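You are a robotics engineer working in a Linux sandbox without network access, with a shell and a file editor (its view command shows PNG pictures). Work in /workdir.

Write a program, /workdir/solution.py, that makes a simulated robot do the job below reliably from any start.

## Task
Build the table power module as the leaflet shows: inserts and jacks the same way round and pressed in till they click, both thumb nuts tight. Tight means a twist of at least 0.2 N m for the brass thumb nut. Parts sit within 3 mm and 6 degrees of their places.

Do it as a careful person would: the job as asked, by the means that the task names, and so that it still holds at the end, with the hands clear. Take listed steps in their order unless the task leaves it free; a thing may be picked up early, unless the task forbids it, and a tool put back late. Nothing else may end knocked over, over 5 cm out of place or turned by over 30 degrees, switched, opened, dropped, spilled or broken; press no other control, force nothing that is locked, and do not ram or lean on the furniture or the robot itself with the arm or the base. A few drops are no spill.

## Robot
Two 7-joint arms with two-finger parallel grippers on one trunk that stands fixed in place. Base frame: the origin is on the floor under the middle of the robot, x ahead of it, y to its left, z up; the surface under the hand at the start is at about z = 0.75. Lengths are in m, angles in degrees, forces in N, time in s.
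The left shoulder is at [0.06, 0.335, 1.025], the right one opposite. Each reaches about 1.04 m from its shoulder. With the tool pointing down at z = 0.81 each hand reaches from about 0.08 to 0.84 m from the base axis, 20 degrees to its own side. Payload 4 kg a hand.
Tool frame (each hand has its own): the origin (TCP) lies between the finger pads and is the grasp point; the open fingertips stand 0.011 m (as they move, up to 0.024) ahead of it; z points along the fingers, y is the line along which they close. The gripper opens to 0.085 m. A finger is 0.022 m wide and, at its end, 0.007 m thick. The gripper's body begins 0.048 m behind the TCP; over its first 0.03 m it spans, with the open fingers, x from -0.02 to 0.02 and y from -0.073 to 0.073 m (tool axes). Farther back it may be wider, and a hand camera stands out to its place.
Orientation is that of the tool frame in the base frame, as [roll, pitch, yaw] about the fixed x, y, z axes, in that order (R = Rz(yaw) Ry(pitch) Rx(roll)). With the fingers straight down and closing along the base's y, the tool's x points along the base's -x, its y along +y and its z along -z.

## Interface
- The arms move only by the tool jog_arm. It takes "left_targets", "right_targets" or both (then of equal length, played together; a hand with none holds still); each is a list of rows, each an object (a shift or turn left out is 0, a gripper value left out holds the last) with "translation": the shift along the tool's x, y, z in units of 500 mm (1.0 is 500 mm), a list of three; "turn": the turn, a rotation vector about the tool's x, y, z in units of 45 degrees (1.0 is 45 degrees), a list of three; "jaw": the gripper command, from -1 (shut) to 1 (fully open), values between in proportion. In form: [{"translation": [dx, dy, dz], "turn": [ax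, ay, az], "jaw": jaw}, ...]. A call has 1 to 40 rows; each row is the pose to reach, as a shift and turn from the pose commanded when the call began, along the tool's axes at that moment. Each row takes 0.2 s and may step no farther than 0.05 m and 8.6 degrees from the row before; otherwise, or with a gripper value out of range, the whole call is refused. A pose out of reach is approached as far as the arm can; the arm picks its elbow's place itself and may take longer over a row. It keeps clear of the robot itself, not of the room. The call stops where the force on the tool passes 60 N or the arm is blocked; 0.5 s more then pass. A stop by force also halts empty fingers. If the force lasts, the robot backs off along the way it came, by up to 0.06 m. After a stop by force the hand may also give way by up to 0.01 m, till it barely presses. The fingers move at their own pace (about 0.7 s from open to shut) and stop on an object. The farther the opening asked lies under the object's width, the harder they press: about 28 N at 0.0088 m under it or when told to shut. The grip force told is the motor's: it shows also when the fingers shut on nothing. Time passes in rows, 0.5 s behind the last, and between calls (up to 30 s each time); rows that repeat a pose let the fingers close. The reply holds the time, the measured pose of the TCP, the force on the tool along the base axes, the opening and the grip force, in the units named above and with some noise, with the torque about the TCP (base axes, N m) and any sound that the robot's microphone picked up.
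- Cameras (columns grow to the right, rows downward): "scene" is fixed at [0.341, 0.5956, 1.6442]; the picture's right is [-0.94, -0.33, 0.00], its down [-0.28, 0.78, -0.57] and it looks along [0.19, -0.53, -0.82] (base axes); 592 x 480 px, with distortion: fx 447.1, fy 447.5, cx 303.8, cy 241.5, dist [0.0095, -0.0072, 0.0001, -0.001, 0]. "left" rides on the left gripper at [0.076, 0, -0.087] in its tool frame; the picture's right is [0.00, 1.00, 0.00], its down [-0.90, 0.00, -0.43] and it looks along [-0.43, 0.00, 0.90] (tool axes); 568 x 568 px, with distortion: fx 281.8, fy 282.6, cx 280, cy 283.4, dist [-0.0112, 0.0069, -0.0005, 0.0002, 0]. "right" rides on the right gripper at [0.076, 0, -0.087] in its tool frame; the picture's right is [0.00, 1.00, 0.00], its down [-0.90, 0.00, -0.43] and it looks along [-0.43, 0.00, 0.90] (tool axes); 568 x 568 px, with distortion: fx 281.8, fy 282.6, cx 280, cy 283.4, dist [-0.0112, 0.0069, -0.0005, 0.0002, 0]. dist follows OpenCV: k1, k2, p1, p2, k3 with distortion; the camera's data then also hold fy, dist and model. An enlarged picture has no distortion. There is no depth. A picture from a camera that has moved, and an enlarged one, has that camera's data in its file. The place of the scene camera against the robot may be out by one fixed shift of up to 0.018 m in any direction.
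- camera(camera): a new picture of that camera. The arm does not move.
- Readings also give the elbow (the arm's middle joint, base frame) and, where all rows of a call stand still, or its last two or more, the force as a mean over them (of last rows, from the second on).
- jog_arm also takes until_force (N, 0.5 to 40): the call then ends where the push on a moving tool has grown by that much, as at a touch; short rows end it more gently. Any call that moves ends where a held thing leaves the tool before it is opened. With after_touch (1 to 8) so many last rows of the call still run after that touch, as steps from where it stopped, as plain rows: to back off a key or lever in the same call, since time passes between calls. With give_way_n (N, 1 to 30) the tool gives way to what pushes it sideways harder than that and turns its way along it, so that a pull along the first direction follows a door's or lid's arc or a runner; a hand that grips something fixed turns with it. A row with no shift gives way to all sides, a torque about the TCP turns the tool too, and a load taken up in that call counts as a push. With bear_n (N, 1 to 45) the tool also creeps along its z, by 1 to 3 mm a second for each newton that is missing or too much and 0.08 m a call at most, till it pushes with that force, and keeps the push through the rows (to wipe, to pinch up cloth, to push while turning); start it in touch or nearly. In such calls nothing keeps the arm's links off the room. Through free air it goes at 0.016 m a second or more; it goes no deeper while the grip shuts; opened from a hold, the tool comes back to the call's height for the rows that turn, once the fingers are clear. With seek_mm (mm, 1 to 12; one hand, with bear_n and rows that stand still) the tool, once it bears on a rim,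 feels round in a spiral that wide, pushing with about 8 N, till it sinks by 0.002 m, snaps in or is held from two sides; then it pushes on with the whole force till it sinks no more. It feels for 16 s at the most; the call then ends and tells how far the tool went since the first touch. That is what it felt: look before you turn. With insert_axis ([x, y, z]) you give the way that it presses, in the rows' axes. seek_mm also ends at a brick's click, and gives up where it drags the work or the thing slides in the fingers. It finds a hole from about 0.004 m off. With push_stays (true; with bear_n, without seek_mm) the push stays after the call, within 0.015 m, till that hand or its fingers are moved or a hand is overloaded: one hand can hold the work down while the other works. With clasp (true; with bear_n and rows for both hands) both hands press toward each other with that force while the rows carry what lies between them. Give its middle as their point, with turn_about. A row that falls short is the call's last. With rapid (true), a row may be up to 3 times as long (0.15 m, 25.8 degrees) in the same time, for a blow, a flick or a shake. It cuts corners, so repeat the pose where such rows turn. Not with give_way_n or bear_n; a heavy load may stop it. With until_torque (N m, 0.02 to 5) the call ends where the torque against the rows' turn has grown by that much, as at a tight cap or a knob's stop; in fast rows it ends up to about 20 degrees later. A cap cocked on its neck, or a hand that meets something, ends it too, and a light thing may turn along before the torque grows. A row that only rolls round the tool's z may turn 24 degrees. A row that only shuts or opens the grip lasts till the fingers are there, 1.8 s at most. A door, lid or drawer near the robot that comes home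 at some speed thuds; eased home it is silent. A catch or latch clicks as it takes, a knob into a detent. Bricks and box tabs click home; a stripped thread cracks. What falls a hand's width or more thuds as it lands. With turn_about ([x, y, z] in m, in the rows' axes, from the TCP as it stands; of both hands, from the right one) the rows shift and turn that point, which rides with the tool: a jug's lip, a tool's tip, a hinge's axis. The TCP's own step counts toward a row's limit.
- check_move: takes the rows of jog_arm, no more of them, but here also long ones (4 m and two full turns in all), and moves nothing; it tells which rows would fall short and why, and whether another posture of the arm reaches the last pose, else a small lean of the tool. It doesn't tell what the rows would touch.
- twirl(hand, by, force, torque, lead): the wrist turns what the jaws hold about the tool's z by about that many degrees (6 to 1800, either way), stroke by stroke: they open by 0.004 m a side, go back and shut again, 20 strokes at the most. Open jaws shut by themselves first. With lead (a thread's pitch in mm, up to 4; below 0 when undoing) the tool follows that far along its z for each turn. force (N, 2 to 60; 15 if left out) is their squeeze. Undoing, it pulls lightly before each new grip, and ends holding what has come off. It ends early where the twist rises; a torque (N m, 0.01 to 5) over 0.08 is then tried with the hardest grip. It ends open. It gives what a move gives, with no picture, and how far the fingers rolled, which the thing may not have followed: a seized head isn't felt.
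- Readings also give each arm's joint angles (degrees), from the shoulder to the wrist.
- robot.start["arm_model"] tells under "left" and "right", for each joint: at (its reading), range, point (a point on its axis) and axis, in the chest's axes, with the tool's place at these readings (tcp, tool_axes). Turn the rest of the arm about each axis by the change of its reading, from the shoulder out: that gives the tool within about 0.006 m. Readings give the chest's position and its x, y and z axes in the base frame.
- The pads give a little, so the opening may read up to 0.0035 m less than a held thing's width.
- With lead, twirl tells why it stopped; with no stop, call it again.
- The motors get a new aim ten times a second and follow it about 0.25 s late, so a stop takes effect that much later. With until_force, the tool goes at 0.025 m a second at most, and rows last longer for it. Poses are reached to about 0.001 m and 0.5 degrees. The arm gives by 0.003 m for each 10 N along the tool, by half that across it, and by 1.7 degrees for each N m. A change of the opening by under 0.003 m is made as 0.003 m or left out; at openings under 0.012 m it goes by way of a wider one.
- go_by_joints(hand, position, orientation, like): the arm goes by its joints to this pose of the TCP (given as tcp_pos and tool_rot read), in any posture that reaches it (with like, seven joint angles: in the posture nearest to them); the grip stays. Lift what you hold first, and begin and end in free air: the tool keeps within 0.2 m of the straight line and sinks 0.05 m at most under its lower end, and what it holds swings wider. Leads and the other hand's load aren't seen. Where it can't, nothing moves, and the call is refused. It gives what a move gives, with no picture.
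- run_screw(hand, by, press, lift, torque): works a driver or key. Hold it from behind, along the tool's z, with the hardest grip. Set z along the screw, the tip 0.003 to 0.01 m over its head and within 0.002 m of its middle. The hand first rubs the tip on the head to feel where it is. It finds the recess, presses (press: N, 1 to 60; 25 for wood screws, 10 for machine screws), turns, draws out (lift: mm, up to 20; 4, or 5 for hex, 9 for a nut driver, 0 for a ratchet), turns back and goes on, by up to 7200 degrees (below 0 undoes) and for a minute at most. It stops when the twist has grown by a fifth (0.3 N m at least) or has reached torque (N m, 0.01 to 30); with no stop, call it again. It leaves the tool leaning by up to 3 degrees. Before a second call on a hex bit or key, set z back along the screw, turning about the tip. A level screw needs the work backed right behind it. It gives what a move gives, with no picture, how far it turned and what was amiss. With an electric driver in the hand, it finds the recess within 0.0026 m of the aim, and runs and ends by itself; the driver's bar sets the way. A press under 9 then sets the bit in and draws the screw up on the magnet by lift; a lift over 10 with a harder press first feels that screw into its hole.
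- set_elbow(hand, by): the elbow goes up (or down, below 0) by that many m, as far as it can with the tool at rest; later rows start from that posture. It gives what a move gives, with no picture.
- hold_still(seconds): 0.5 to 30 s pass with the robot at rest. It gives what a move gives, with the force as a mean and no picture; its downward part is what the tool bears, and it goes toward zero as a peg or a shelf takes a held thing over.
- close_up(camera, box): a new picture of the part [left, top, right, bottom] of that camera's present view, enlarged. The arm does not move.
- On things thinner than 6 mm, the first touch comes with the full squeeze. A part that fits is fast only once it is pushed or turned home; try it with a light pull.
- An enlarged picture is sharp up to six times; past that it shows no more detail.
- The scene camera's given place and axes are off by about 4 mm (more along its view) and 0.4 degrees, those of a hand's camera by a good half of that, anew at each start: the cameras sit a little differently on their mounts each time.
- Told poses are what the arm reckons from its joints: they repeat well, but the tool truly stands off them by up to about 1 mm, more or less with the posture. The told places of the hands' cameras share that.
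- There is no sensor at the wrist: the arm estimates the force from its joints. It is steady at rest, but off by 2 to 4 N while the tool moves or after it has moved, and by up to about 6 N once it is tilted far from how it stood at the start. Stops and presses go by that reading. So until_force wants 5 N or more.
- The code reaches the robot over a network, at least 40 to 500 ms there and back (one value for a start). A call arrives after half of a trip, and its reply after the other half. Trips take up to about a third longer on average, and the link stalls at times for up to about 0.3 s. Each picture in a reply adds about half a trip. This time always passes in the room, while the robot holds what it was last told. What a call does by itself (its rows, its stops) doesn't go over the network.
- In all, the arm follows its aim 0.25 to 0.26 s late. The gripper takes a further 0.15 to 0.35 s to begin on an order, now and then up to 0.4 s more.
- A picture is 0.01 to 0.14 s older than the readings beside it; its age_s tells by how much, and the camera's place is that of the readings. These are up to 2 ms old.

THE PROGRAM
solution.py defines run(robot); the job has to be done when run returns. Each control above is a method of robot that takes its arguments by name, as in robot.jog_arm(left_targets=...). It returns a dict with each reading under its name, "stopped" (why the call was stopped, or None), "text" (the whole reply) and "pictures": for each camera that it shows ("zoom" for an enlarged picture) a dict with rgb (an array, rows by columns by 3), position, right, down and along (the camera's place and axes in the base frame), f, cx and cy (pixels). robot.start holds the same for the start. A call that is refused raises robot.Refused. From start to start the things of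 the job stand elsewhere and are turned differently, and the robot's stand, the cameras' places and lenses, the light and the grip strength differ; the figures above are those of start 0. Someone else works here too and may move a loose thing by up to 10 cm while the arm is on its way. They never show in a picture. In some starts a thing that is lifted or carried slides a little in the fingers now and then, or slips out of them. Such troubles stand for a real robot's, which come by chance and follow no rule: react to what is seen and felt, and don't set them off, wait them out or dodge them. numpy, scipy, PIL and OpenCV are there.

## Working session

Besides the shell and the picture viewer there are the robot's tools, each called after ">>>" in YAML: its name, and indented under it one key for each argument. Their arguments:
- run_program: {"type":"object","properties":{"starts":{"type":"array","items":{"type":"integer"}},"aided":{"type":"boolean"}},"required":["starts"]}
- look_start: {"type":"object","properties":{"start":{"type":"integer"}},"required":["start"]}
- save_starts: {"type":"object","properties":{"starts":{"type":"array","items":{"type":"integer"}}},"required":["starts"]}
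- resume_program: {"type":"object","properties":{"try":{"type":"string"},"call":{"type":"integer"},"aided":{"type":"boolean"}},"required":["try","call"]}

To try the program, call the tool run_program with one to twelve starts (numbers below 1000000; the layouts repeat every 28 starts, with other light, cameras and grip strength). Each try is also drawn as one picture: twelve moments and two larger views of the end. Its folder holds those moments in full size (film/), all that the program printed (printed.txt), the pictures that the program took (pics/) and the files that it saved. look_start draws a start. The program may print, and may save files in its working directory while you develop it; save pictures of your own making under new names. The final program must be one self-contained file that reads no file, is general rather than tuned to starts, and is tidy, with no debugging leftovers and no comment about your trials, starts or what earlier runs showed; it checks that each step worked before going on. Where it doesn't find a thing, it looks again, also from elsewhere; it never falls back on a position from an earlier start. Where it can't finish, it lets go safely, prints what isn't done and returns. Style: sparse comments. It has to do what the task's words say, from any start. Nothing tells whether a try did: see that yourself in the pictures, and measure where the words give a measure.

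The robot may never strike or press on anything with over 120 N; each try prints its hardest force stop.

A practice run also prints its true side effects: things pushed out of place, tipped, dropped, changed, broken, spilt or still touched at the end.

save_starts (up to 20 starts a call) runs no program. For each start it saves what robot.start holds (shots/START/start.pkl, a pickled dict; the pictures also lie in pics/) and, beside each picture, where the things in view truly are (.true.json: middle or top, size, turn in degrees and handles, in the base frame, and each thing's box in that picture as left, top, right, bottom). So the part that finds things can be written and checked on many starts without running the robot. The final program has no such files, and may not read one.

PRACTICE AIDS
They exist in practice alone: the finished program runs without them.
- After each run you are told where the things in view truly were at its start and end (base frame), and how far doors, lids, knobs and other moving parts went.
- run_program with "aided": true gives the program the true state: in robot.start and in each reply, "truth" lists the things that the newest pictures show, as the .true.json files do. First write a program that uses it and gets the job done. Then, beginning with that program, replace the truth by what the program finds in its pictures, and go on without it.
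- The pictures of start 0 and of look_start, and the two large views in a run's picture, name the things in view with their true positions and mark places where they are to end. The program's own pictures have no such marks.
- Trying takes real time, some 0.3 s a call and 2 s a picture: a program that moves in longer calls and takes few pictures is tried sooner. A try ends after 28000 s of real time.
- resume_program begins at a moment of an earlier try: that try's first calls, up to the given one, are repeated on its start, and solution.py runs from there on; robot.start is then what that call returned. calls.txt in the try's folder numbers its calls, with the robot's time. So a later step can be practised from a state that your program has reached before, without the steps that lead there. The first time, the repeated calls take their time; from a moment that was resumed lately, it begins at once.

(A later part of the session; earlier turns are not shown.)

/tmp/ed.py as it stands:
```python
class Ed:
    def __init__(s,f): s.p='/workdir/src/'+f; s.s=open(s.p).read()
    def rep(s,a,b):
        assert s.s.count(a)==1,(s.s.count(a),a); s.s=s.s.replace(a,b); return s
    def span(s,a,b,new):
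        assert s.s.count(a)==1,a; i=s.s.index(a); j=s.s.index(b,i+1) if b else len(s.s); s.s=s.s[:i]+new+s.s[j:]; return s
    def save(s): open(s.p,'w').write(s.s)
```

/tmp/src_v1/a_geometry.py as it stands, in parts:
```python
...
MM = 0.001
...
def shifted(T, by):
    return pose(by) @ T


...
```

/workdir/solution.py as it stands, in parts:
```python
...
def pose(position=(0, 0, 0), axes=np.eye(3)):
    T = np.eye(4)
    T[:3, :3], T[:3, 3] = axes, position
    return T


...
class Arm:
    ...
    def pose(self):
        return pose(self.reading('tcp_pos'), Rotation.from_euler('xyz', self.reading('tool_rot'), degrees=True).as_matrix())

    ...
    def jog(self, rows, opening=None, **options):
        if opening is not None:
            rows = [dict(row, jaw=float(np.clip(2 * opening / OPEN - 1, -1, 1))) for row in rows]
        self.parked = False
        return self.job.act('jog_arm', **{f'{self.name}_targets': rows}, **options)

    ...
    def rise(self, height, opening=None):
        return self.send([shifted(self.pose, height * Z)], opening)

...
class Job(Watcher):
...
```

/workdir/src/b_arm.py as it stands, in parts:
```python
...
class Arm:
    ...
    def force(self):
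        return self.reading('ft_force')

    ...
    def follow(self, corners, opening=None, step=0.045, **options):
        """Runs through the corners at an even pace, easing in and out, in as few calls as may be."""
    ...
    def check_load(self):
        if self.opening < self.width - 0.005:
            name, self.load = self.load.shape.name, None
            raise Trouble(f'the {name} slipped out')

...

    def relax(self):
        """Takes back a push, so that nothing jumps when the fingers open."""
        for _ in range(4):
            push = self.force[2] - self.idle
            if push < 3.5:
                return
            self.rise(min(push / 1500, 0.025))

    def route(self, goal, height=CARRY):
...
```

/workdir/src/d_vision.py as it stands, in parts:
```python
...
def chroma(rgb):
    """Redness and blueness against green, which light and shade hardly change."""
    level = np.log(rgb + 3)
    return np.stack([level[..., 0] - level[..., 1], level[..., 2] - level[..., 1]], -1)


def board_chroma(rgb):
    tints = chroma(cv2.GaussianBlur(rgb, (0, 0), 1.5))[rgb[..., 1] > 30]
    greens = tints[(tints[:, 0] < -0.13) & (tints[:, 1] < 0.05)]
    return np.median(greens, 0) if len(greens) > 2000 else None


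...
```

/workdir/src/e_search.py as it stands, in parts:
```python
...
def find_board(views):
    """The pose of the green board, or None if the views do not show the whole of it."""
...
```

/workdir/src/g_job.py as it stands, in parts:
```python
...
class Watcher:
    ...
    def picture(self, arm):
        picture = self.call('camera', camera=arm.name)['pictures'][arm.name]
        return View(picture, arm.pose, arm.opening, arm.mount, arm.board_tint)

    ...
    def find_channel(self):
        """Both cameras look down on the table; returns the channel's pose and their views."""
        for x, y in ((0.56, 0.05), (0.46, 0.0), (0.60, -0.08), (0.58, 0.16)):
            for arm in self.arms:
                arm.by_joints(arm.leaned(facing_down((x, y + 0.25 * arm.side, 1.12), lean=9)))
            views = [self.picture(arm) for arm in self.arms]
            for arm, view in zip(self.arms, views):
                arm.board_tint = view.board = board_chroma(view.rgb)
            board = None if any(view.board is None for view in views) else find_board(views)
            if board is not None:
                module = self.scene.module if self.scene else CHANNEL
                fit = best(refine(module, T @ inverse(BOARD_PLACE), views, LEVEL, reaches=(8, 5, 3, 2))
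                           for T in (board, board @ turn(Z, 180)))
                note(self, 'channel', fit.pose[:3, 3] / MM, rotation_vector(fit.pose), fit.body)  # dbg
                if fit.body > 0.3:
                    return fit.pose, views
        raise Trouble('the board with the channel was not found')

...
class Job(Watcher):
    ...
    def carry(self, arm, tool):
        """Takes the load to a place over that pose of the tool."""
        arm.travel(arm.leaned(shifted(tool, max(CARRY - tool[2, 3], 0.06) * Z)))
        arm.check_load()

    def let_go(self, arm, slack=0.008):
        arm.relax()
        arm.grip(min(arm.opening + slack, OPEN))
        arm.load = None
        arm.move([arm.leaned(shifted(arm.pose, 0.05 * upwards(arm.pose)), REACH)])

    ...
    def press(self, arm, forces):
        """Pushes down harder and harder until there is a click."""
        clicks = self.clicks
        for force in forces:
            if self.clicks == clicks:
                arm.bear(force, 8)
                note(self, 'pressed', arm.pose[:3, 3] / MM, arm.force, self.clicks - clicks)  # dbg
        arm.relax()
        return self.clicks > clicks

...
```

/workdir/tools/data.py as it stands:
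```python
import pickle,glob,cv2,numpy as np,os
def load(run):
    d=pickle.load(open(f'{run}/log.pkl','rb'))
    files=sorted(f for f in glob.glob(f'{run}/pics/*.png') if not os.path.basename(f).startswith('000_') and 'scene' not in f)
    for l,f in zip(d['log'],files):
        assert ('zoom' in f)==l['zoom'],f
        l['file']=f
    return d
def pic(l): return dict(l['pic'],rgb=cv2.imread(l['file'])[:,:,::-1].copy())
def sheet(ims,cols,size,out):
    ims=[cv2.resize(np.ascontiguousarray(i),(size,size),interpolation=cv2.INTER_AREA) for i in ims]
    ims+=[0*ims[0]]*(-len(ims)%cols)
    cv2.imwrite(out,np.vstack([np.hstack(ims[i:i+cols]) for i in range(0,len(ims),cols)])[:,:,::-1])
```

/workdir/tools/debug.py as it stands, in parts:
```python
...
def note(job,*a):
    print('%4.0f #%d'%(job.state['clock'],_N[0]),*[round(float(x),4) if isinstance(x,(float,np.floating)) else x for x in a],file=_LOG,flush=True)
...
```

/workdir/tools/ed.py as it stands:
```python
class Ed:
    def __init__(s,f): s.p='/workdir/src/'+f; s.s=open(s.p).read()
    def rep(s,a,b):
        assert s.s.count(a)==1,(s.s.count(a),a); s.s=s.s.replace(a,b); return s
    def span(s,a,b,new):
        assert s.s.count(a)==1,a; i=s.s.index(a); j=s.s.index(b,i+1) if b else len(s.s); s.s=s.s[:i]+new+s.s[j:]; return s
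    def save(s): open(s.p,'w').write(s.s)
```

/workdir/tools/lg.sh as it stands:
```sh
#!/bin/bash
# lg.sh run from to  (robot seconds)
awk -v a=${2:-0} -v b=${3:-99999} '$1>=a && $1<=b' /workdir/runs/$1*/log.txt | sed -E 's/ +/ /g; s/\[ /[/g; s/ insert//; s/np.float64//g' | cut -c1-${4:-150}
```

```bash
cd /workdir && cat > /tmp/t1.py <<'E'
exec(open('/workdir/tools/dev.py').read())
import json
ims=[]
def modes(rgb):
    t=chroma(cv2.GaussianBlur(rgb,(0,0),1.5))[rgb[...,1]>30]
    H,xe,ye=np.histogram2d(t[:,0],t[:,1],100,[[-1,1],[-1,1]])
    H=cv2.GaussianBlur(H,(0,0),1.5)
    from scipy import ndimage
    pk=np.argwhere((H==ndimage.maximum_filter(H,7))&(H>20))
    out=[(round(xe[i]+.01,2),round(ye[j]+.01,2),int(np.sum(np.hypot(t[:,0]-xe[i]-.01,t[:,1]-ye[j]-.01)<0.08)/1000)) for i,j in pk]
    return [tuple(map(float,o)) for o in out]
for r in sorted(glob.glob('/workdir/runs/01[4-7]*'))+sorted(glob.glob('/workdir/runs/009*')):
    for arm in ('left','right'):
        f=sorted(glob.glob(r+'/pics/0*_'+arm+'.png'))[1]
        rgb=cv2.imread(f)[:,:,::-1].astype('f4')
        print(r[-12:],arm[0],board_chroma(rgb),modes(rgb))
E
python3 /tmp/t1.py | cut -c1-170
```

```text
014_start112 l [-0.3 -0.1] [(-0.43, 0.59, 1.0), (-0.31, -0.11, 47.0), (-0.05, 0.03, 48.0), (-0.01, -0.15, 113.0)]
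014_start112 r [-0.3  -0.15] [(-0.29, -0.15, 47.0), (-0.03, -0.03, 37.0), (0.01, -0.19, 119.0)]
014_start113 l [-0.32 -0.12] [(-0.51, 0.63, 4.0), (-0.31, -0.11, 45.0), (-0.09, 0.05, 34.0), (-0.03, -0.13, 118.0)]
014_start113 r [-0.23 -0.19] [(-0.23, -0.19, 64.0), (-0.01, -0.01, 39.0), (0.09, -0.25, 94.0)]
014_start115 l [-0.25 -0.18] [(-0.41, 0.57, 2.0), (-0.25, -0.17, 43.0), (-0.09, 0.19, 4.0), (-0.01, -0.01, 53.0), (0.03, -0.19, 118.0)]
014_start115 r [-0.24 -0.21] [(-0.25, -0.21, 54.0), (-0.01, -0.03, 57.0), (0.05, -0.25, 111.0)]
014_start117 l [-0.29 -0.15] [(-0.29, -0.15, 68.0), (-0.07, 0.03, 54.0), (-0.01, -0.17, 101.0)]
014_start117 r [-0.3  -0.17] [(-0.31, -0.17, 49.0), (-0.05, -0.01, 26.0), (0.01, -0.21, 128.0)]
014_start119 l [-0.25 -0.11] [(-0.49, 0.69, 4.0), (-0.25, -0.11, 43.0), (-0.11, 0.27, 6.0), (-0.03, 0.07, 47.0), (0.01, -0.11, 111.0)]
014_start119 r [-0.26 -0.13] [(-0.25, -0.13, 57.0), (-0.03, 0.07, 45.0), (0.07, -0.19, 103.0)]
014_start126 l [-0.3  -0.13] [(-0.45, 0.59, 2.0), (-0.31, -0.13, 49.0), (-0.07, 0.05, 51.0), (-0.01, -0.15, 120.0)]
014_start126 r [-0.33 -0.13] [(-0.33, -0.13, 58.0), (-0.11, 0.07, 49.0), (-0.03, -0.17, 113.0)]
015_start196 l [-0.29 -0.12] [(-0.43, 0.59, 1.0), (-0.29, -0.11, 48.0), (-0.05, 0.03, 59.0), (-0.01, -0.15, 118.0)]
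015_start196 r [-0.29 -0.14] [(-0.29, -0.13, 47.0), (-0.05, 0.01, 40.0), (0.03, -0.19, 123.0)]
015_start197 l [-0.26 -0.14] [(-0.47, 0.63, 4.0), (-0.27, -0.13, 44.0), (-0.11, 0.23, 7.0), (-0.03, 0.03, 39.0), (0.01, -0.15, 119.0)]
015_start197 r [-0.25 -0.15] [(-0.25, -0.15, 63.0), (-0.03, 0.03, 40.0), (0.05, -0.19, 103.0)]
016_start224 l [-0.29 -0.08] [(-0.43, 0.63, 1.0), (-0.29, -0.07, 49.0), (-0.07, 0.09, 60.0), (-0.01, -0.11, 120.0)]
016_start224 r [-0.31 -0.11] [(-0.31, -0.11, 47.0), (-0.09, 0.05, 51.0), (-0.01, -0.17, 122.0)]
016_start225 l [-0.31 -0.1 ] [(-0.51, 0.65, 4.0), (-0.31, -0.09, 45.0), (-0.09, 0.07, 43.0), (-0.03, -0.13, 120.0)]
016_start225 r [-0.33 -0.1 ] [(-0.33, -0.11, 64.0), (-0.09, 0.05, 40.0), (-0.01, -0.15, 104.0)]
016_start226 l [-0.3  -0.13] [(-0.29, -0.13, 57.0), (-0.07, 0.03, 58.0), (-0.01, -0.17, 112.0)]
016_start226 r [-0.3  -0.14] [(-0.29, -0.13, 48.0), (-0.05, 0.01, 35.0), (0.01, -0.19, 131.0)]
016_start227 l [-0.26 -0.14] [(-0.43, 0.59, 2.0), (-0.27, -0.15, 43.0), (-0.11, 0.21, 5.0), (-0.03, 0.03, 53.0), (0.01, -0.17, 120.0)]
016_start227 r [-0.28 -0.16] [(-0.29, -0.17, 55.0), (-0.05, 0.01, 49.0), (0.03, -0.21, 110.0)]
016_start228 l [-0.34 -0.12] [(-0.57, 0.63, 4.0), (-0.35, -0.13, 42.0), (-0.11, 0.03, 43.0), (-0.07, -0.15, 123.0)]
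016_start228 r [-0.31 -0.16] [(-0.31, -0.15, 58.0), (-0.07, 0.01, 49.0), (0.01, -0.21, 103.0)]
016_start229 l [-0.26 -0.16] [(-0.27, -0.17, 67.0), (-0.03, 0.03, 55.0), (0.03, -0.17, 99.0)]
016_start229 r [-0.26 -0.18] [(-0.27, -0.17, 50.0), (-0.03, 0.03, 26.0), (0.05, -0.23, 125.0)]
017_start230 l [-0.28 -0.16] [(-0.61, 0.63, 0.0), (-0.45, 0.57, 1.0), (-0.27, -0.17, 50.0), (-0.27, 0.43, 0.0), (-0.05, -0.05, 35.0), (0.03, -0.21, 114.0)]
017_start230 r [-0.33 -0.13] [(-0.33, -0.13, 50.0), (-0.09, -0.01, 32.0), (-0.01, -0.17, 118.0)]
017_start231 l [-0.23 -0.17] [(-0.43, 0.59, 1.0), (-0.23, -0.17, 42.0), (0.03, -0.07, 36.0), (0.07, -0.23, 121.0)]
017_start231 r [-0.21 -0.2 ] [(-0.21, -0.19, 57.0), (0.03, 0.01, 26.0), (0.07, -0.09, 39.0), (0.09, -0.23, 103.0)]
017_start232 l [-0.16 -0.05] [(-0.47, -0.01, 51.0), (-0.21, 0.13, 52.0), (-0.15, -0.07, 109.0)]
017_start232 r [-0.31 -0.11] [(-0.31, -0.11, 44.0), (-0.05, 0.03, 33.0), (-0.01, -0.15, 117.0)]
017_start233 l [-0.29 -0.12] [(-0.53, 0.65, 0.0), (-0.29, -0.13, 56.0), (-0.07, 0.05, 62.0), (-0.01, -0.13, 110.0)]
017_start233 r [-0.29 -0.15] [(-0.29, -0.15, 46.0), (-0.07, 0.03, 34.0), (0.03, -0.21, 128.0)]
017_start234 l [-0.24 -0.16] [(-0.45, 0.63, 3.0), (-0.25, -0.17, 47.0), (-0.09, 0.23, 7.0), (-0.01, 0.01, 39.0), (0.03, -0.17, 118.0)]
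017_start234 r [-0.25 -0.16] [(-0.25, -0.17, 64.0), (-0.03, 0.03, 42.0), (0.05, -0.21, 102.0)]
017_start235 l [-0.21 -0.19] [(-0.67, 0.69, 0.0), (-0.37, 0.57, 1.0), (-0.21, -0.19, 48.0), (-0.05, 0.19, 2.0), (0.03, -0.01, 54.0), (0.07, -0.21, 114.0)]
017_start235 r [-0.22 -0.19] [(-0.23, -0.19, 50.0), (0.01, -0.01, 39.0), (0.09, -0.25, 115.0)]Traceback (most recent call last):
  File "/tmp/t1.py", line 14, in <module>
    f=sorted(glob.glob(r+'/pics/0*_'+arm+'.png'))[1]
      ~~~~~~~~~~~~~~~~~~~~~~~~~~~~~~~~~~~~~~~~~~~^^^
IndexError: list index out of range
```

```bash
cd /workdir && tools/lg.sh 017_start234 140 300 170; echo; tools/lg.sh 017_start233 85 135 170
```

```text
 140 #72 lowered [0.21 0. 23.37] [0. -0.1 0.37] [0.8 -0.9 -0.3]
 140 #73 > jog_arm ['the left tool went since the first touch: [-0.0042, 0.0016, -0.0009]']
 158 #73 sought [-4.09 1.7 1.07] [2.4 4.1 7.2]
 159 #75 > jog_arm ['heard: snap']
 162 #75 pressed [652.7 23.2 818.6] [-5.4 7.7 27.1] 1
 166 #78 DONE socket
 172 #82 examine socket [706.64 246.8 777. ] tilt 0 body 0.93 mark 0.63 ev 131 0.875
 172 #82 plan socket left final tilts 0 0 cost 2.0 0.013 [8. 59. 0. 53. -0. 67. 29.]
 184 #85 grip 0.0449 0.045 [-0.81 -0.53 2.73] 31.2
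 190 #90 held [-1.05 0.36 0.55] [0. 0. -0.] body 0.85 mark 0.95 ev 136
 190 #90 held [-1.24 0.35 0.84] [0. 0.05 -0. ] body 0.86 mark 0.95 ev 139
 190 #90 register [654.48 -49.65 795.93] 0.9069 0.73 0.89
 192 #92 > jog_arm ["stopped in row 8 (left hand): the force on the tool changed by as much as was asked; the commanded pose now lies on the row's line, as far a"]
 195 #93 > jog_arm ["stopped in row 5 (left hand): the force on the tool changed by as much as was asked; the commanded pose now lies on the row's line, as far a"]
 196 #93 lowered [0.26 -0.49 23.82] [0.01 -0.3 0.09] [0.2 -1.7 0.4]
 196 #94 > jog_arm ['the left tool went since the first touch: [-0.0005, 0.0001, -0.0223]', 'stopped in row 5 (left hand): it sank and bears again, or is held from two si
 201 #94 sought [-0.44 -0.19 1.72] [1.4 -1.4 0.5]
 201 #95 > jog_arm ['heard: snap']
 203 #95 pressed [653.8 -25.8 817.3] [-7.1 5.3 25.8] 1
 203 #96 > jog_arm ['heard: pop']
 207 #99 DONE socket
 218 #103 > jog_arm ['heard: snap']
 221 #103 pressed [654.4 -24.6 831.5] [-10.8 -5.7 31.6] 1
 222 #105 > jog_arm ['stopped in row 1 (right hand): the held thing left the tool; the commanded pose is now the measured one']
 233 #110 examine socket [754.88 96.79 777. ] tilt 0 body 0.84 mark 0.94 ev 170 0.9966
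 233 #110 plan socket left final tilts 10 10 cost 3.5 0.013 [18. 64. 0. 45. -2. 62. 8.]
 243 #113 grip 0.0449 0.045 [0.16 -0.2 0.16] 32.2
 246 #117 held [-0.97 -0.78 -0.41] [-0. 0. 0.] body 0.88 mark 0.90 ev 139
 246 #117 held [-1.02 -0.78 -0.32] [-0. 0.12 0. ] body 0.87 mark 0.90 ev 139
 246 #117 register [654.98 -49.54 796.56] 0.9046 0.69 0.82
 252 #119 lowered [-0.31 0.47 1.59] [0.3 -0.09 0.11] [3. -2.6 5.2]
 252 #120 > jog_arm ['heard: snap']
 255 #120 pressed [654.5 -68.5 821.7] [-4.4 2.9 28. ] 1
 260 #124 DONE socket
 270 #129 examine charger [480.08 261.42 777.13] tilt 16 body 0.79 mark 0.96 ev 133 0.9009
 270 #129 plan charger right final tilts 16 0 cost 3.5 0.013 [62. 68. 0. 37. 17. 71. -6.]
 282 #132 grip 0.0 0.045 [-1.58 -1.53 3.07] 23.3
 284 #134 TROUBLE the charger was missed
 290 #139 examine charger [422.11 187.45 769. ] tilt 0 body 0.82 mark 0.73 ev 82 0.9157
 296 #142 examine charger [423.52 187.88 769. ] tilt 0 body 0.92 mark 1.00 ev 162 0.8668
 296 #142 plan charger right final tilts 0 0 cost 1.4 0.013 [55. 58. 0. 59. 0. 63. 21.]

 90 #44 grip 0.0447 0.045 [-0.09 -0.61 -0.17] 41.6
 97 #47 put [381.58 -0.14 769.3 ] [0.76 -0.14 0.3 ] [0.8 0.7 4. ]
 108 #53 examine switch [382.75 -0.2 769. ] tilt 0 body 0.94 mark 0.92 ev 229 0.8616
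 108 #53 plan switch left final tilts 0 0 cost 1.2 0.013 [46. 39. 0. 101. -0. 40. -76.]
 111 #55 > jog_arm ["stopped in row 13 (left hand): the force on the tool changed by as much as was asked; the commanded pose now lies on the row's line, as far "]
 114 #56 > jog_arm ["stopped in row 2 (left hand): the force on the tool changed by as much as was asked; the commanded pose now lies on the row's line, as far a"]
 115 #56 TROUBLE the fingers met something beside the switch
 121 #61 examine switch [381.23 65.15 769. ] tilt 0 body 0.86 mark 0.99 ev 199 0.973
 126 #64 examine switch [381.6 64.81 769. ] tilt 0 body 0.94 mark 0.93 ev 230 0.8403
 126 #64 plan switch left final tilts 0 0 cost 1.3 0.013 [40. 35. 0. 110. -0. 34. -69.]
 134 #67 grip 0.0447 0.045 [0.59 0.8 -0.87] 42.2
```

```bash
cd /workdir && cat tools/debug.py; sed -n 1,3p runs/017_start234/calls.txt | cut -c1-300; grep -nE "^ *(9[4-9]|10[0-9])\b" runs/017_start234/calls.txt | cut -c1-260; ls runs/017_start234
```

```text
import pickle as _pk, time as _tm
_LOG=open('log.txt','w'); _KEEP=[]; _N=[0,0]
np.set_printoptions(suppress=True,precision=2,linewidth=250)
def note(job,*a):
    print('%4.0f #%d'%(job.state['clock'],_N[0]),*[round(float(x),4) if isinstance(x,(float,np.floating)) else x for x in a],file=_LOG,flush=True)
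def trace(job,control,arguments,reply):
    _N[0]+=1
    if control in('camera','close_up'): _N[1]+=1
    std=('stops so','clock','left_','right_','chest','left joints','right joints')
    ex=[l[:140] for l in reply['text'].split('\n') if not l.startswith(std)] if control not in('camera','close_up') else [l for l in reply['text'].split('\n') if 'heard' in l]
    if ex: note(job,'   >',control,ex)
def keep(job,view,shape,T):
    _KEEP.append(dict(call=_N[0],n=_N[1],shape=shape.name,built=len(job.scene.built),T=T,camera=view.camera,tool=view.tool,board=view.board,channel=job.scene.channel,hand=(view.hand.poses,view.hand.halves),pic={k:v for k,v in view.picture.items() if k!='rgb'}))
    _pk.dump(_KEEP,open('keep.pkl','wb'))
def finish(job):
    note(job,'END cpu %.0f'%_tm.process_time())
1 8.5 s go_by_joints
2 17.4 s go_by_joints
3 17.6 s camera
94:94 200.8 s jog_arm
95:95 203.1 s jog_arm
96:96 204.1 s jog_arm
97:97 205.0 s jog_arm
98:98 206.3 s jog_arm
99:99 207.4 s jog_arm
100:100 211.6 s jog_arm
101:101 215.8 s jog_arm
102:102 218.1 s jog_arm
103:103 221.0 s jog_arm
104:104 221.9 s jog_arm
105:105 223.0 s jog_arm
106:106 224.1 s jog_arm
107:107 228.4 s jog_arm
108:108 232.9 s jog_arm
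109:109 233.1 s camera
calls.txt
film
film.png
keep.pkl
log.txt
pics
printed.txt
solution.py
```

```bash
cd /workdir && cat tools/build.sh; cat > tools/harness.sh <<'E'
#!/bin/bash
# harness.sh file : dev build with run() replaced by that file's
cd /workdir; tools/build.sh dev >/dev/null; cat $1 >> solution.py
E
chmod +x tools/harness.sh
python3 - <<'E'
s=open('/workdir/tools/debug.py').read()
s=s.replace("    if ex: note(","""    if control not in('camera','close_up'):
        for a in ('left','right'):
            if a+'_targets' in arguments or arguments.get('hand')==a:
                print(_N[0],'%.1f'%reply['clock'],a[0],len(arguments.get(a+'_targets',[])),{k:v for k,v in arguments.items() if k in('bear_n','until_force','seek_mm')} or '',np.array(reply[a+'_tcp_pos'])*1000,np.array(reply[a+'_tool_rot']),'F',np.array(reply[a+'_ft_force']),'T',np.array(reply[a+'_torque']),reply[a+'_grip_width'],file=_ALL,flush=True)
    if ex: note(""").replace("_KEEP=[];","_ALL=open('all.txt','w'); _KEEP=[];")
open('/workdir/tools/debug.py','w').write(s)
E
cat > /tmp/h.py <<'E'

def run(robot):
    job=Job(robot); arm=job.arms[0]
    def p(t): print(t,(arm.pose[:3,3]*1000).round(1),arm.force,arm.opening,[l for l in job.state['text'].split('\n') if l.startswith(('heard','stopped'))])
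    p('start')
    arm.jog([{}]); p('still')
    for i in range(9):
        arm.rise(0.002); p('rise')
E
tools/harness.sh /tmp/h.py
```

```text
#!/bin/bash
# build.sh dev|final [extra file]
cd /workdir
if [ "$1" = final ]; then cat src/[a-z]_*.py | grep -v '# dbg$' > solution.py; else cat src/[a-z]_*.py tools/debug.py $2 > solution.py; fi
python3 -m py_compile solution.py && wc -l solution.py
```

>>> resume_program:
  try: "017_start234"
  call: 95

```text
start 234: the program ran to its end; ended at 212 s after 10 calls; force stops 0; side effects: pm base is still touched; pm socket0 is still touched; picture: runs/018_start234/film.png
truly, at the start (base frame, m): face frame middle [0.517, -0.083, 0.764], turned -76.0 degrees; switch insert middle [0.696, -0.3, 0.777], turned 130.0 degrees; socket insert middle [0.706, 0.247, 0.777], turned 144.0 degrees; socket insert middle [0.754, 0.097, 0.777], turned -26.0 degrees; socket insert middle [0.634, 0.344, 0.777], turned -178.0 degrees; charger insert middle [0.482, 0.262, 0.775], turned -119.0 degrees; data insert middle [0.791, -0.301, 0.777], turned -169.0 degrees; yellow data jack middle [0.754, -0.354, 0.765], turned -143.0 degrees; green data jack middle [0.729, -0.242, 0.765], turned -137.0 degrees; brass thumb nut middle [0.789, 0.208, 0.765], turned -178.0 degrees; brass thumb nut middle [0.62, -0.381, 0.765], turned -18.0 degrees; power module channel middle [0.657, -0.041, 0.791], turned -90.0 degrees; green work board middle [0.647, -0.05, 0.754], turned -90.0 degrees
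truly, at the end (base frame, m): face frame middle [0.518, -0.083, 0.764], turned -76.0 degrees; switch insert middle [0.652, 0.07, 0.789], turned -89.0 degrees; socket insert middle [0.654, -0.026, 0.789], turned -89.0 degrees; socket insert middle [0.755, 0.097, 0.777], turned -26.0 degrees; socket insert middle [0.653, 0.022, 0.789], turned -88.0 degrees; charger insert middle [0.48, 0.262, 0.775], turned -119.0 degrees; data insert middle [0.792, -0.301, 0.777], turned -169.0 degrees; yellow data jack middle [0.754, -0.354, 0.765], turned -151.0 degrees; green data jack middle [0.729, -0.243, 0.765], turned -146.0 degrees; brass thumb nut middle [0.79, 0.208, 0.765], turned -178.0 degrees; brass thumb nut middle [0.621, -0.381, 0.765], turned -17.0 degrees; power module channel middle [0.654, -0.04, 0.791], turned -89.0 degrees; green work board middle [0.648, -0.05, 0.754], turned -90.0 degrees; power module leaflet middle [0.907, -0.05, 0.883], turned -90.0 degrees; used paper cup middle [1.066, 0.074, 0.796], turned -111.0 degrees
start [653.5 -25.9 817.6] [-7.1  5.3 25.8] 0.0449 ['heard: snap']
still [653.6 -25.9 817.6] [-8.5  5.  28.3] 0.0449 []
rise [653.6 -25.9 817.6] [-6.5  4.7 24.7] 0.0449 []
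rise [653.6 -25.9 817.6] [-7.   4.1 24.4] 0.0449 []
rise [653.6 -25.9 817.6] [-4.9  3.9 19.4] 0.0449 []
rise [653.6 -26.  817.6] [-4.9  3.3 18.2] 0.0449 []
rise [653.7 -26.  817.6] [-3.5  2.2 15.3] 0.0449 []
rise [653.7 -26.  817.6] [-3.3  1.7 14. ] 0.0449 []
rise [653.7 -26.  817.7] [-1.9  1.  10.9] 0.0449 []
rise [653.7 -26.  817.7] [-0.2  0.6  7. ] 0.0449 []
rise [653.7 -26.  817.7] [-0.1  0.6  4.9] 0.0449 []
```

```bash
cd /workdir && cat > /tmp/h.py <<'E'

def run(robot):
    job=Job(robot); arm=job.arms[0]
    def p(t): print(t,(arm.pose[:3,3]*1000).round(1),arm.force,arm.opening,[l for l in job.state['text'].split('\n') if l.startswith(('heard','stopped'))])
    p('start')
    arm.rise(0.0172); p('rise')
    arm.jog([{}]); p('still')
    for i in range(9):
        arm.rise(0.002); p('rise')
E
tools/harness.sh /tmp/h.py
```

```text
(no output)
```

>>> resume_program:
  try: "017_start234"
  call: 95

```text
start 234: the program ran to its end; ended at 214 s after 11 calls; force stops 0; side effects: pm socket0 is still touched; picture: runs/019_start234/film.png
truly, at the start (base frame, m): face frame middle [0.517, -0.083, 0.764], turned -76.0 degrees; switch insert middle [0.696, -0.3, 0.777], turned 130.0 degrees; socket insert middle [0.706, 0.247, 0.777], turned 144.0 degrees; socket insert middle [0.754, 0.097, 0.777], turned -26.0 degrees; socket insert middle [0.634, 0.344, 0.777], turned -178.0 degrees; charger insert middle [0.482, 0.262, 0.775], turned -119.0 degrees; data insert middle [0.791, -0.301, 0.777], turned -169.0 degrees; yellow data jack middle [0.754, -0.354, 0.765], turned -143.0 degrees; green data jack middle [0.729, -0.242, 0.765], turned -137.0 degrees; brass thumb nut middle [0.789, 0.208, 0.765], turned -178.0 degrees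; brass thumb nut middle [0.62, -0.381, 0.765], turned -18.0 degrees; power module channel middle [0.657, -0.041, 0.791], turned -90.0 degrees; green work board middle [0.647, -0.05, 0.754], turned -90.0 degrees
truly, at the end (base frame, m): face frame middle [0.518, -0.083, 0.764], turned -76.0 degrees; switch insert middle [0.652, 0.071, 0.789], turned -89.0 degrees; socket insert middle [0.654, -0.026, 0.803], turned -89.0 degrees; socket insert middle [0.754, 0.097, 0.777], turned -26.0 degrees; socket insert middle [0.653, 0.023, 0.789], turned -88.0 degrees; charger insert middle [0.48, 0.262, 0.775], turned -119.0 degrees; data insert middle [0.792, -0.301, 0.777], turned -169.0 degrees; yellow data jack middle [0.754, -0.354, 0.765], turned -145.0 degrees; green data jack middle [0.729, -0.242, 0.765], turned -139.0 degrees; brass thumb nut middle [0.789, 0.208, 0.765], turned -178.0 degrees; brass thumb nut middle [0.621, -0.381, 0.765], turned -17.0 degrees; power module channel middle [0.654, -0.04, 0.791], turned -89.0 degrees; green work board middle [0.647, -0.05, 0.754], turned -90.0 degrees; power module leaflet middle [0.907, -0.05, 0.883], turned -90.0 degrees; used paper cup middle [1.066, 0.074, 0.796], turned -111.0 degrees
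start [653.5 -25.9 817.6] [-7.1  5.3 25.8] 0.0449 ['heard: snap']
rise [653.5 -25.9 817.7] [-0.2  0.3  5.6] 0.0449 ['heard: pop']
still [653.5 -25.9 817.7] [-0.1  0.2  5.5] 0.0449 []
rise [653.5 -25.9 817.8] [ 0.9 -0.5  3.2] 0.0449 []
rise [653.5 -25.9 817.8] [ 1.3 -0.8  2. ] 0.0449 []
rise [653.5 -25.8 819.3] [ 0.6 -0.7  0.2] 0.0449 []
rise [653.6 -25.7 821.1] [ 1.5 -0.7 -1.3] 0.0449 []
rise [653.7 -26.  822.9] [ 0.5 -0.6 -1.9] 0.0449 []
rise [653.8 -25.9 824.8] [ 0.1 -0.8 -1.7] 0.0449 []
rise [653.7 -26.1 827.2] [ 0.4 -1.1 -1.6] 0.0449 []
rise [653.7 -26.  828.8] [ 0.4 -0.9 -2.1] 0.0449 []
rise [653.7 -26.3 831.4] [ 0.3 -1.3 -2.9] 0.0449 []
```

```bash
cd /workdir && cat > /tmp/h.py <<'E'

def run(robot):
    job=Job(robot); arm=job.arms[0]
    def p(t): print(t,(arm.pose[:3,3]*1000).round(1),arm.force,arm.opening,[l for l in job.state['text'].split('\n') if l.startswith(('heard','stopped'))])
    p('start')
    arm.follow([shifted(arm.pose,0.0172*Z)],step=0.003); p('rise')
    arm.jog([{}]); p('still')
    for i in range(14):
        arm.rise(0.002); p('rise')
E
tools/harness.sh /tmp/h.py
```

```text
(no output)
```

>>> resume_program:
  try: "017_start234"
  call: 95

```text
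start 234: the program ran to its end; ended at 219 s after 16 calls; force stops 0; side effects: pm socket0 is still touched; picture: runs/020_start234/film.png
truly, at the start (base frame, m): face frame middle [0.517, -0.083, 0.764], turned -76.0 degrees; switch insert middle [0.696, -0.3, 0.777], turned 130.0 degrees; socket insert middle [0.706, 0.247, 0.777], turned 144.0 degrees; socket insert middle [0.754, 0.097, 0.777], turned -26.0 degrees; socket insert middle [0.634, 0.344, 0.777], turned -178.0 degrees; charger insert middle [0.482, 0.262, 0.775], turned -119.0 degrees; data insert middle [0.791, -0.301, 0.777], turned -169.0 degrees; yellow data jack middle [0.754, -0.354, 0.765], turned -143.0 degrees; green data jack middle [0.729, -0.242, 0.765], turned -137.0 degrees; brass thumb nut middle [0.789, 0.208, 0.765], turned -178.0 degrees; brass thumb nut middle [0.62, -0.381, 0.765], turned -18.0 degrees; power module channel middle [0.657, -0.041, 0.791], turned -90.0 degrees; green work board middle [0.647, -0.05, 0.754], turned -90.0 degrees
truly, at the end (base frame, m): face frame middle [0.518, -0.083, 0.764], turned -76.0 degrees; switch insert middle [0.652, 0.071, 0.789], turned -89.0 degrees; socket insert middle [0.654, -0.025, 0.812], turned -89.0 degrees; socket insert middle [0.754, 0.097, 0.777], turned -26.0 degrees; socket insert middle [0.653, 0.023, 0.789], turned -88.0 degrees; charger insert middle [0.48, 0.262, 0.775], turned -119.0 degrees; data insert middle [0.792, -0.301, 0.777], turned -169.0 degrees; yellow data jack middle [0.754, -0.354, 0.765], turned -145.0 degrees; green data jack middle [0.729, -0.242, 0.765], turned -139.0 degrees; brass thumb nut middle [0.789, 0.208, 0.765], turned -178.0 degrees; brass thumb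 nut middle [0.621, -0.381, 0.765], turned -17.0 degrees; power module channel middle [0.654, -0.04, 0.791], turned -89.0 degrees; green work board middle [0.647, -0.05, 0.754], turned -90.0 degrees; power module leaflet middle [0.907, -0.05, 0.883], turned -90.0 degrees; used paper cup middle [1.066, 0.074, 0.796], turned -111.0 degrees
start [653.5 -25.9 817.6] [-7.1  5.3 25.8] 0.0449 ['heard: snap']
rise [653.5 -25.9 817.7] [ 0.7 -0.3  4.3] 0.0449 []
still [653.5 -25.9 817.7] [-0.9  0.7  6.2] 0.0449 []
rise [653.5 -25.9 817.7] [ 0.5 -0.3  4. ] 0.0449 []
rise [653.5 -25.9 817.7] [ 2.7 -1.  -0.4] 0.0449 []
rise [653.3 -25.8 819.5] [ 1.3 -2.  -0.6] 0.0449 ['heard: pop']
rise [653.6 -25.9 821.3] [ 0.9 -1.3 -2.3] 0.0449 []
rise [653.6 -26.  823.4] [ 1.  -2.  -2.8] 0.0449 []
rise [653.4 -25.8 825.1] [ 1.2 -1.9 -2.8] 0.0449 []
rise [653.5 -25.6 827.2] [ 0.6 -1.8 -2.7] 0.0449 []
rise [653.4 -25.8 828.9] [ 0.4 -1.6 -2.5] 0.0449 []
rise [653.4 -25.9 831. ] [ 0.2 -1.1 -2.3] 0.0449 []
rise [653.3 -25.7 833.2] [ 0.  -1.3 -2. ] 0.0449 []
rise [653.4 -25.9 834.9] [ 0.1 -1.9 -2.2] 0.0449 []
rise [653.4 -25.8 836.7] [ 0.3 -1.  -2.1] 0.0449 []
rise [653.7 -25.9 838.7] [ 0.1 -0.9 -2. ] 0.0449 []
rise [653.5 -26.1 840.7] [ 0.6 -1.7 -2.3] 0.0449 []
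```

```bash
cd /workdir && cat > /tmp/e.py <<'E'
exec(open('/workdir/tools/ed.py').read())
Ed('d_vision.py').rep('''    tints = chroma(cv2.GaussianBlur(rgb, (0, 0), 1.5))[rgb[..., 1] > 30]
    greens = tints[(tints[:, 0] < -0.13) & (tints[:, 1] < 0.05)]
    return np.median(greens, 0) if len(greens) > 2000 else None
''','''    """The greenest of the colours that fill much of the picture."""
    tints = chroma(cv2.GaussianBlur(rgb, (0, 0), 1.5))[rgb[..., 1] >= np.percentile(rgb[..., 1], 35)]
    greens = tints[np.argsort(tints @ (1, 0.5))[:len(tints) // 8]]
    for _ in range(3):
        distance = np.linalg.norm(tints - np.median(greens, 0), axis=1)
        greens = tints[distance < distance.min() + 0.12]
    return np.median(greens, 0)
''').save()
Ed('g_job.py').rep("board = None if any(view.board is None for view in views) else find_board(views)","board = find_board(views)").rep('''                note(self, 'pressed', arm.pose[:3, 3] / MM, arm.force, self.clicks - clicks)  # dbg
        arm.relax()
''','''                note(self, 'pressed', arm.pose[:3, 3] / MM, arm.force, self.clicks - clicks)  # dbg
        arm.relax(5)
''').rep('''    def let_go(self, arm, slack=0.008):
        arm.relax()
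        arm.grip''','''    def let_go(self, arm, slack=0.008):
        arm.relax(5)
        arm.grip''').rep('''        arm.check_load()
        placed = arm.pose @ arm.load.pose
''','''        arm.relax()
        arm.check_load()
        placed = arm.pose @ arm.load.pose
''').save()
Ed('b_arm.py').rep('''    def relax(self):
        """Takes back a push, so that nothing jumps when the fingers open."""
        for _ in range(4):
            push = self.force[2] - self.idle
            if push < 3.5:
                return
            self.rise(min(push / 1500, 0.025))
''','''    def relax(self, rest=1):
        """Gently takes a push back to about that force, so that nothing jumps when the fingers open."""
        for _ in range(4):
            surplus = self.force[2] - self.idle - rest
            if surplus < 2.5:
                return
            self.follow([shifted(self.pose, min(surplus / 1400, 0.025) * Z)], step=0.003)
''').save()
E
python3 /tmp/e.py && tools/build.sh dev && sed -i 's/print(r\[-12:\],arm\[0\],board_chroma(rgb),modes(rgb))/m=sorted(modes(rgb),key=lambda o:o[0]+.5*o[1])[0]; print(np.round(board_chroma(rgb)-m[:2],2),end=" ")/; s/+sorted(glob.glob(.\/workdir\/runs\/009\*.))//' /tmp/t1.py && python3 /tmp/t1.py; cat src/f_plan.py
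```

```text
1802 solution.py
[0.01 0.01] [-0.01  0.  ] [-0.01 -0.01] [ 0. -0.] [ 0.   -0.01] [ 0.01 -0.  ] [-0.01 -0.  ] [0.01 0.  ] [-0.01 -0.  ] [-0.01  0.  ] [ 0.01 -0.  ] [ 0.   -0.01] [-0.   -0.01] [ 0.   -0.01] [ 0.01 -0.01] [-0. -0.] [-0.   -0.01] [-0.01 -0.  ] [ 0.   -0.01] [-0.    0.01] [-0.01 -0.01] [-0.01 -0.01] [0.01 0.01] [0.01 0.01] [0.   0.01] [ 0.   -0.01] [0.01 0.01] [ 0.01 -0.01] [-0.01  0.01] [-0.  0.] [-0. -0.] [ 0.01 -0.01] [ 0.01 -0.01] [-0. -0.] [-0.    0.01] [-0.01 -0.  ] [0.   0.01] [-0.  0.] [ 0.46 -0.88] [0.01 0.  ] 

# ---------------------------------------------------------------- what is where

CERTAIN = 26


class Part:
    """A loose part, with a score for each kind and way round that has its outline."""

    def __init__(self, guesses, looks=0):
        self.guesses, self.looks = sorted(guesses, key=lambda g: -g[0]), looks
        score, self.shape, self.pose = self.guesses[0]
        self.sure = len(guesses) == 1 or score - self.guesses[1][0] > CERTAIN

    @classmethod
    def seen(cls, fit, view, boxes, earlier=None):
        guesses = []
        for shape in INSERTS if fit.shape in INSERTS else [fit.shape]:
            for T in [fit.pose] if shape in (NUT, FRAME) else look_alikes(shape, fit.pose):
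                body, marks = Fit(shape, T, [view], boxes).surplus
                # Glare can wipe out a print, so marks that are not seen count for little.
                score = max(marks, -20) + 4 * (shape is fit.shape) if shape in INSERTS else max(3 * marks, -20) + body
                prior = earlier.belief(shape, T) if earlier else 12 * T[2, 2] * (shape in INSERTS)
                guesses.append((score + prior, shape, T))
        return cls(guesses, earlier.looks + 1 if earlier else 0)

    def belief(self, shape, T=None):
        """By how much that kind, and that way round, falls behind the best guess."""
        scores = [score for score, other, V in self.guesses if other is shape and (T is None or apart(T, V)[1] < 30)]
        return max([-45] + [score - self.guesses[0][0] for score in scores])

    def moved(self, by):
        return Part([(score, shape, by @ T) for score, shape, T in self.guesses])

    @property
    def position(self):
        return self.pose[:3, 3]

    @property
    def boxes(self):
        return self.shape.boxes.moved(self.pose)


BOARD_PLACE = pose((-0.010, 0, -0.042))
LEAFLET = block((20, 0, 153), (40, 420, 306)).moved(pose((0.165, 0, -0.004)) @ turn(Y, 30))


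class Scene:
    """The board with the module as far as it is built, the leaflet behind it, and the loose parts."""

    def __init__(self, channel):
        self.channel, self.module, self.built, self.loose = channel, CHANNEL, [], []

    @property
    def board(self):
        return self.channel @ BOARD_PLACE

    @property
    def front(self):
        """The board's pose with x pointing away from the robot."""
        return self.board @ turn(Z, 180 * (self.channel[0, 0] < 0))

    def things(self, but=None):
        return sum((part.boxes for part in self.loose if part is not but), Boxes())

    def solids(self, but=None):
        return self.module.boxes.moved(self.channel) + BOARD.boxes.moved(self.board) + self.things(but)

    def obstacles(self, but=None):
        table = Boxes(pose((0.6, 0, TABLE - 0.5)), (1, 1, 0.5))
        return self.solids(but) + self.things(but).grown(2 * MM) + LEAFLET.moved(self.front).grown(8 * MM) + table

    def explained(self, shape):
        """What hides the table or accounts for a patch of that part's colour."""
        built = sum((other.boxes.moved(place) for other, place in self.built if other.colour == shape.colour), Boxes())
        module = self.module.boxes if shape.colour == 'grey' else built
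        return (module.moved(self.channel) + self.things()).grown(4 * MM) + LEAFLET.moved(self.front).grown(5 * MM)

    def add(self, shape, place):
        self.built.append((shape, place))
        self.module = self.module.joined(shape, place[:3, 3])

    def taken(self, shape, point):
        """Whether a part of that size that is already known has its middle about there."""
        fitted = [apply(self.channel, place[:3, 3]) for other, place in self.built if np.all(other.half == shape.half)]
        return any(np.linalg.norm(point - middle) < 0.015 for middle in fitted) \
            or len(self.things().near(point, 3 * MM).poses) > 0

    def on_module(self):
        return [part for part in self.loose
                if np.all(np.abs(apply(inverse(self.channel), part.position))[:2] < (0.04, 0.19))]

    def rests(self, but):
        """Free places on the table in front of the board, where both arms reach."""
        places = [apply(self.front, np.array([-BOARD.half[0] - ahead, 0, 0])) * X + (0, y, TABLE)
                  for ahead in (0.06, 0.11) for y in (0, 0.07, -0.07, 0.14, -0.14)]
        return [place for place in places if not len(self.things(but).near(place, 0.065).poses)][:5]


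# ---------------------------------------------------------------- grasps

LIFT = 0.045


def hand_boxes(opening):
    return finger_boxes(opening) + (PALM + CAMERA).grown(3 * MM)


def lowest(poses, points):
    return (poses[..., 2, :3] @ points.T).min(-1) + poses[..., 2, 3]


def grasps(shape, T):
    """Tool poses in the part's frame, the widths that they grip, and the cost of how little of it the pads cover."""
    up, found = T[2, :3], []
    if shape is NUT:
        closings = [turn(Z, angle)[:3, :3] @ unit(np.cross(Z, up + 0.02 * X)) for angle in range(0, 360, 15)]
    else:
        closings = [X, -X] if shape is FRAME else [X, -X, Y, -Y, Z, -Z]
    shifts = {FRAME: (0, 25, -25, 50, -50), NUT: (0, 5, -5, 9, -9)}.get(shape, (0, 4, -4) if shape in JACKS else (0,))
    offsets = np.array(list(itertools.product(shifts, np.arange(-13, 6) if shape in INSERTS else np.arange(-6, 6)))) * MM
    steps = np.linspace(-1, 1, 15)
    for y in closings:
        if abs(y @ up) > 0.36:
            continue
        a = -Z if abs(y[2]) < 0.5 else X
        b = np.cross(y, a)
        if shape is NUT:
            width, enough, face = 2 * shape.half[0], 0.9, (2.7 + 4.7 * steps[:, None]) * MM * Z
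        else:
            sides = np.minimum([np.abs(a) @ shape.half, np.abs(b) @ shape.half], 0.065)
            face = (steps[:, None, None] * sides[0] * a + steps[:, None] * sides[1] * b).reshape(-1, 3)
            width, enough = 2 * np.abs(y) @ shape.half, 0.13 if shape in INSERTS else 0.45 if shape in JACKS else 0.08
        for pitch in range(0, 360, 5):
            z = turn(y, pitch)[:3, :3] @ a
            if z @ up > -0.4:
                continue
            x = np.cross(y, z)
            across, along = face @ x - offsets[:, :1], face @ z - offsets[:, 1:]
            covered = np.mean(np.clip((0.0105 - np.abs(across)) / 0.003, 0, 1) * np.clip(-along / 0.003, 0, 1), 1) / enough
            for (shift, depth), share in zip(offsets[covered > 0.55], covered[covered > 0.55]):
                G = pose(shift * x + (depth - tip_ahead(width)) * z, np.stack([x, y, z], 1))
                found.append((G, width, 3 * max(1 - share, 0) - 20 * depth + 20 * abs(shift)))
    return [np.array(column) for column in zip(*found)]


def upwards(tool):
    """The steepest direction in which the open fingers slide past what is between them."""
    return unit(Z - tool[2, 1] * tool[:3, 1])


def is_free(tool, width, opening, obstacles, own=Boxes()):
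    """Whether the hand can come down to the pose and close there."""
    sweep, obstacles = 0.08 * upwards(tool), obstacles.near(tool[:3, 3], 0.42)
    return (finger_boxes(width).moved(tool).clearance(obstacles.near(tool[:3, 3], 0.1)) > 1.2 * MM
            and hand_boxes(opening).moved(tool).clearance(obstacles + own, sweep) > 1.2 * MM)


Plan = collections.namedtuple('Plan', 'cost arm part grasp width opening target final')


def moves(scene, arms, part, targets, final, replaced=None):
    """Ways to take the part to one of the target poses, all of one attitude; the cheapest first."""
    shape, obstacles = part.shape, scene.obstacles(replaced or part)
    G, width, cost = grasps(shape, part.pose)
    pick, keep = part.pose @ G, np.ones(len(G), bool)
    for T in (part.pose, targets[0]):
        floor = lowest(T, shape.skin)
        keep &= lowest(T @ G, finger_boxes(width.min()).corners()) > floor - (MM if tilt(T) > 2 else -MM)
        keep &= lowest(T @ G, (PALM + CAMERA).corners()) > floor + 0.025
    if final or shape is FRAME:
        lean = between(G[:, :3, 2], -Z)
        keep &= (lean < 16) & ((np.abs(G[:, 0, 1]) > 0.99) | (shape is NUT))
        cost = cost + lean / (2 if shape is NUT else 6)
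    cost = cost + sum((between((T @ G)[:, :3, 2], -Z) / 45) ** 2 for T in (part.pose, targets[0]))
    options = []
    for arm in arms:
        own = cost + arm.strain(pick) + arm.strain(pose(LIFT * Z) @ pick) + arm.detour(pick)
        order = [i for i in np.argsort(own) if keep[i] and np.isfinite(own[i])][:600]
        put = targets[None] @ G[order][:, None]
        total = own[order, None] + arm.strain(put) + arm.strain(pose(LIFT * Z) @ put)
        total += np.abs(arm.joints(put)[0][..., 6] - arm.joints(pick[order])[0][:, 6:]) / (100 if shape is FRAME else 400)
        total += 0.02 * np.arange(len(targets)) / 12
        options += [(total[k, j] + extra, arm, order[k], j, slack) for k, j in np.argwhere(np.isfinite(total))
                    for slack, extra in ((0.013, 0), (0.007, 1))]
    reachable = functools.cache(lambda i, slack: is_free(pick[i], width[i], width[i] + slack, obstacles, part.boxes))
    placeable = functools.cache(lambda i, j: is_free(targets[j] @ G[i], width[i], width[i] + 0.008, obstacles))
    for total, arm, i, j, slack in sorted(options, key=lambda o: o[0]):
        if reachable(i, slack) and placeable(i, j):
            yield Plan(total, arm, part, G[i], width[i], width[i] + slack, targets[j], final)


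def rest_poses(scene, part, face):
    """Poses on the free places with that side up."""
    attitude = swing(face, Z) if face[2] > -0.5 else turn(X, 180)
    yaws = (0, 180) if part.shape is FRAME else range(0, 360, 30)
    height = -lowest(attitude, part.shape.skin)
    poses = [pose(place + height * Z) @ turn(Z, yaw) @ attitude for place in scene.rests(part) for yaw in yaws]
    others = scene.things(part)
    return np.array([T for T in poses if part.shape.boxes.moved(T).clearance(others) > 0.02])


def next_move(scene, arms, part, goals, regrasps=2, replaced=None):
    """The first move of the shortest way to a goal (without goals: to any rest in front of the board)."""
    shape, up = part.shape, part.pose[2, :3]
    if goals is not None and part.sure and up[2] > (0.998 if shape is NUT or shape in JACKS else 0.9):
        plan = next(moves(scene, arms, part, goals, True, replaced), None)
        if plan:
            return plan
    sides = [unit(up * [1, 1, 0] + 1e-3 * X)] if shape is NUT else [] if shape is FRAME else [X, -X, Y, -Y]
    for count, faces in enumerate(([Z], sorted(sides, key=lambda face: -face @ up))[:regrasps]):
        for face in faces:
            targets, failed = rest_poses(scene, replaced or part, face), set()
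            for plan in moves(scene, arms, part, targets, False, replaced) if len(targets) else ():
                if plan.target.tobytes() not in failed:
                    moved = Part([(0, shape, plan.target)])
                    if goals is None or next_move(scene, arms, moved, goals, count, replaced or part):
                        return plan._replace(cost=plan.cost + 10 * (count + 1))
                    failed.add(plan.target.tobytes())
                    if len(failed) > 12:
                        break
    return None
```

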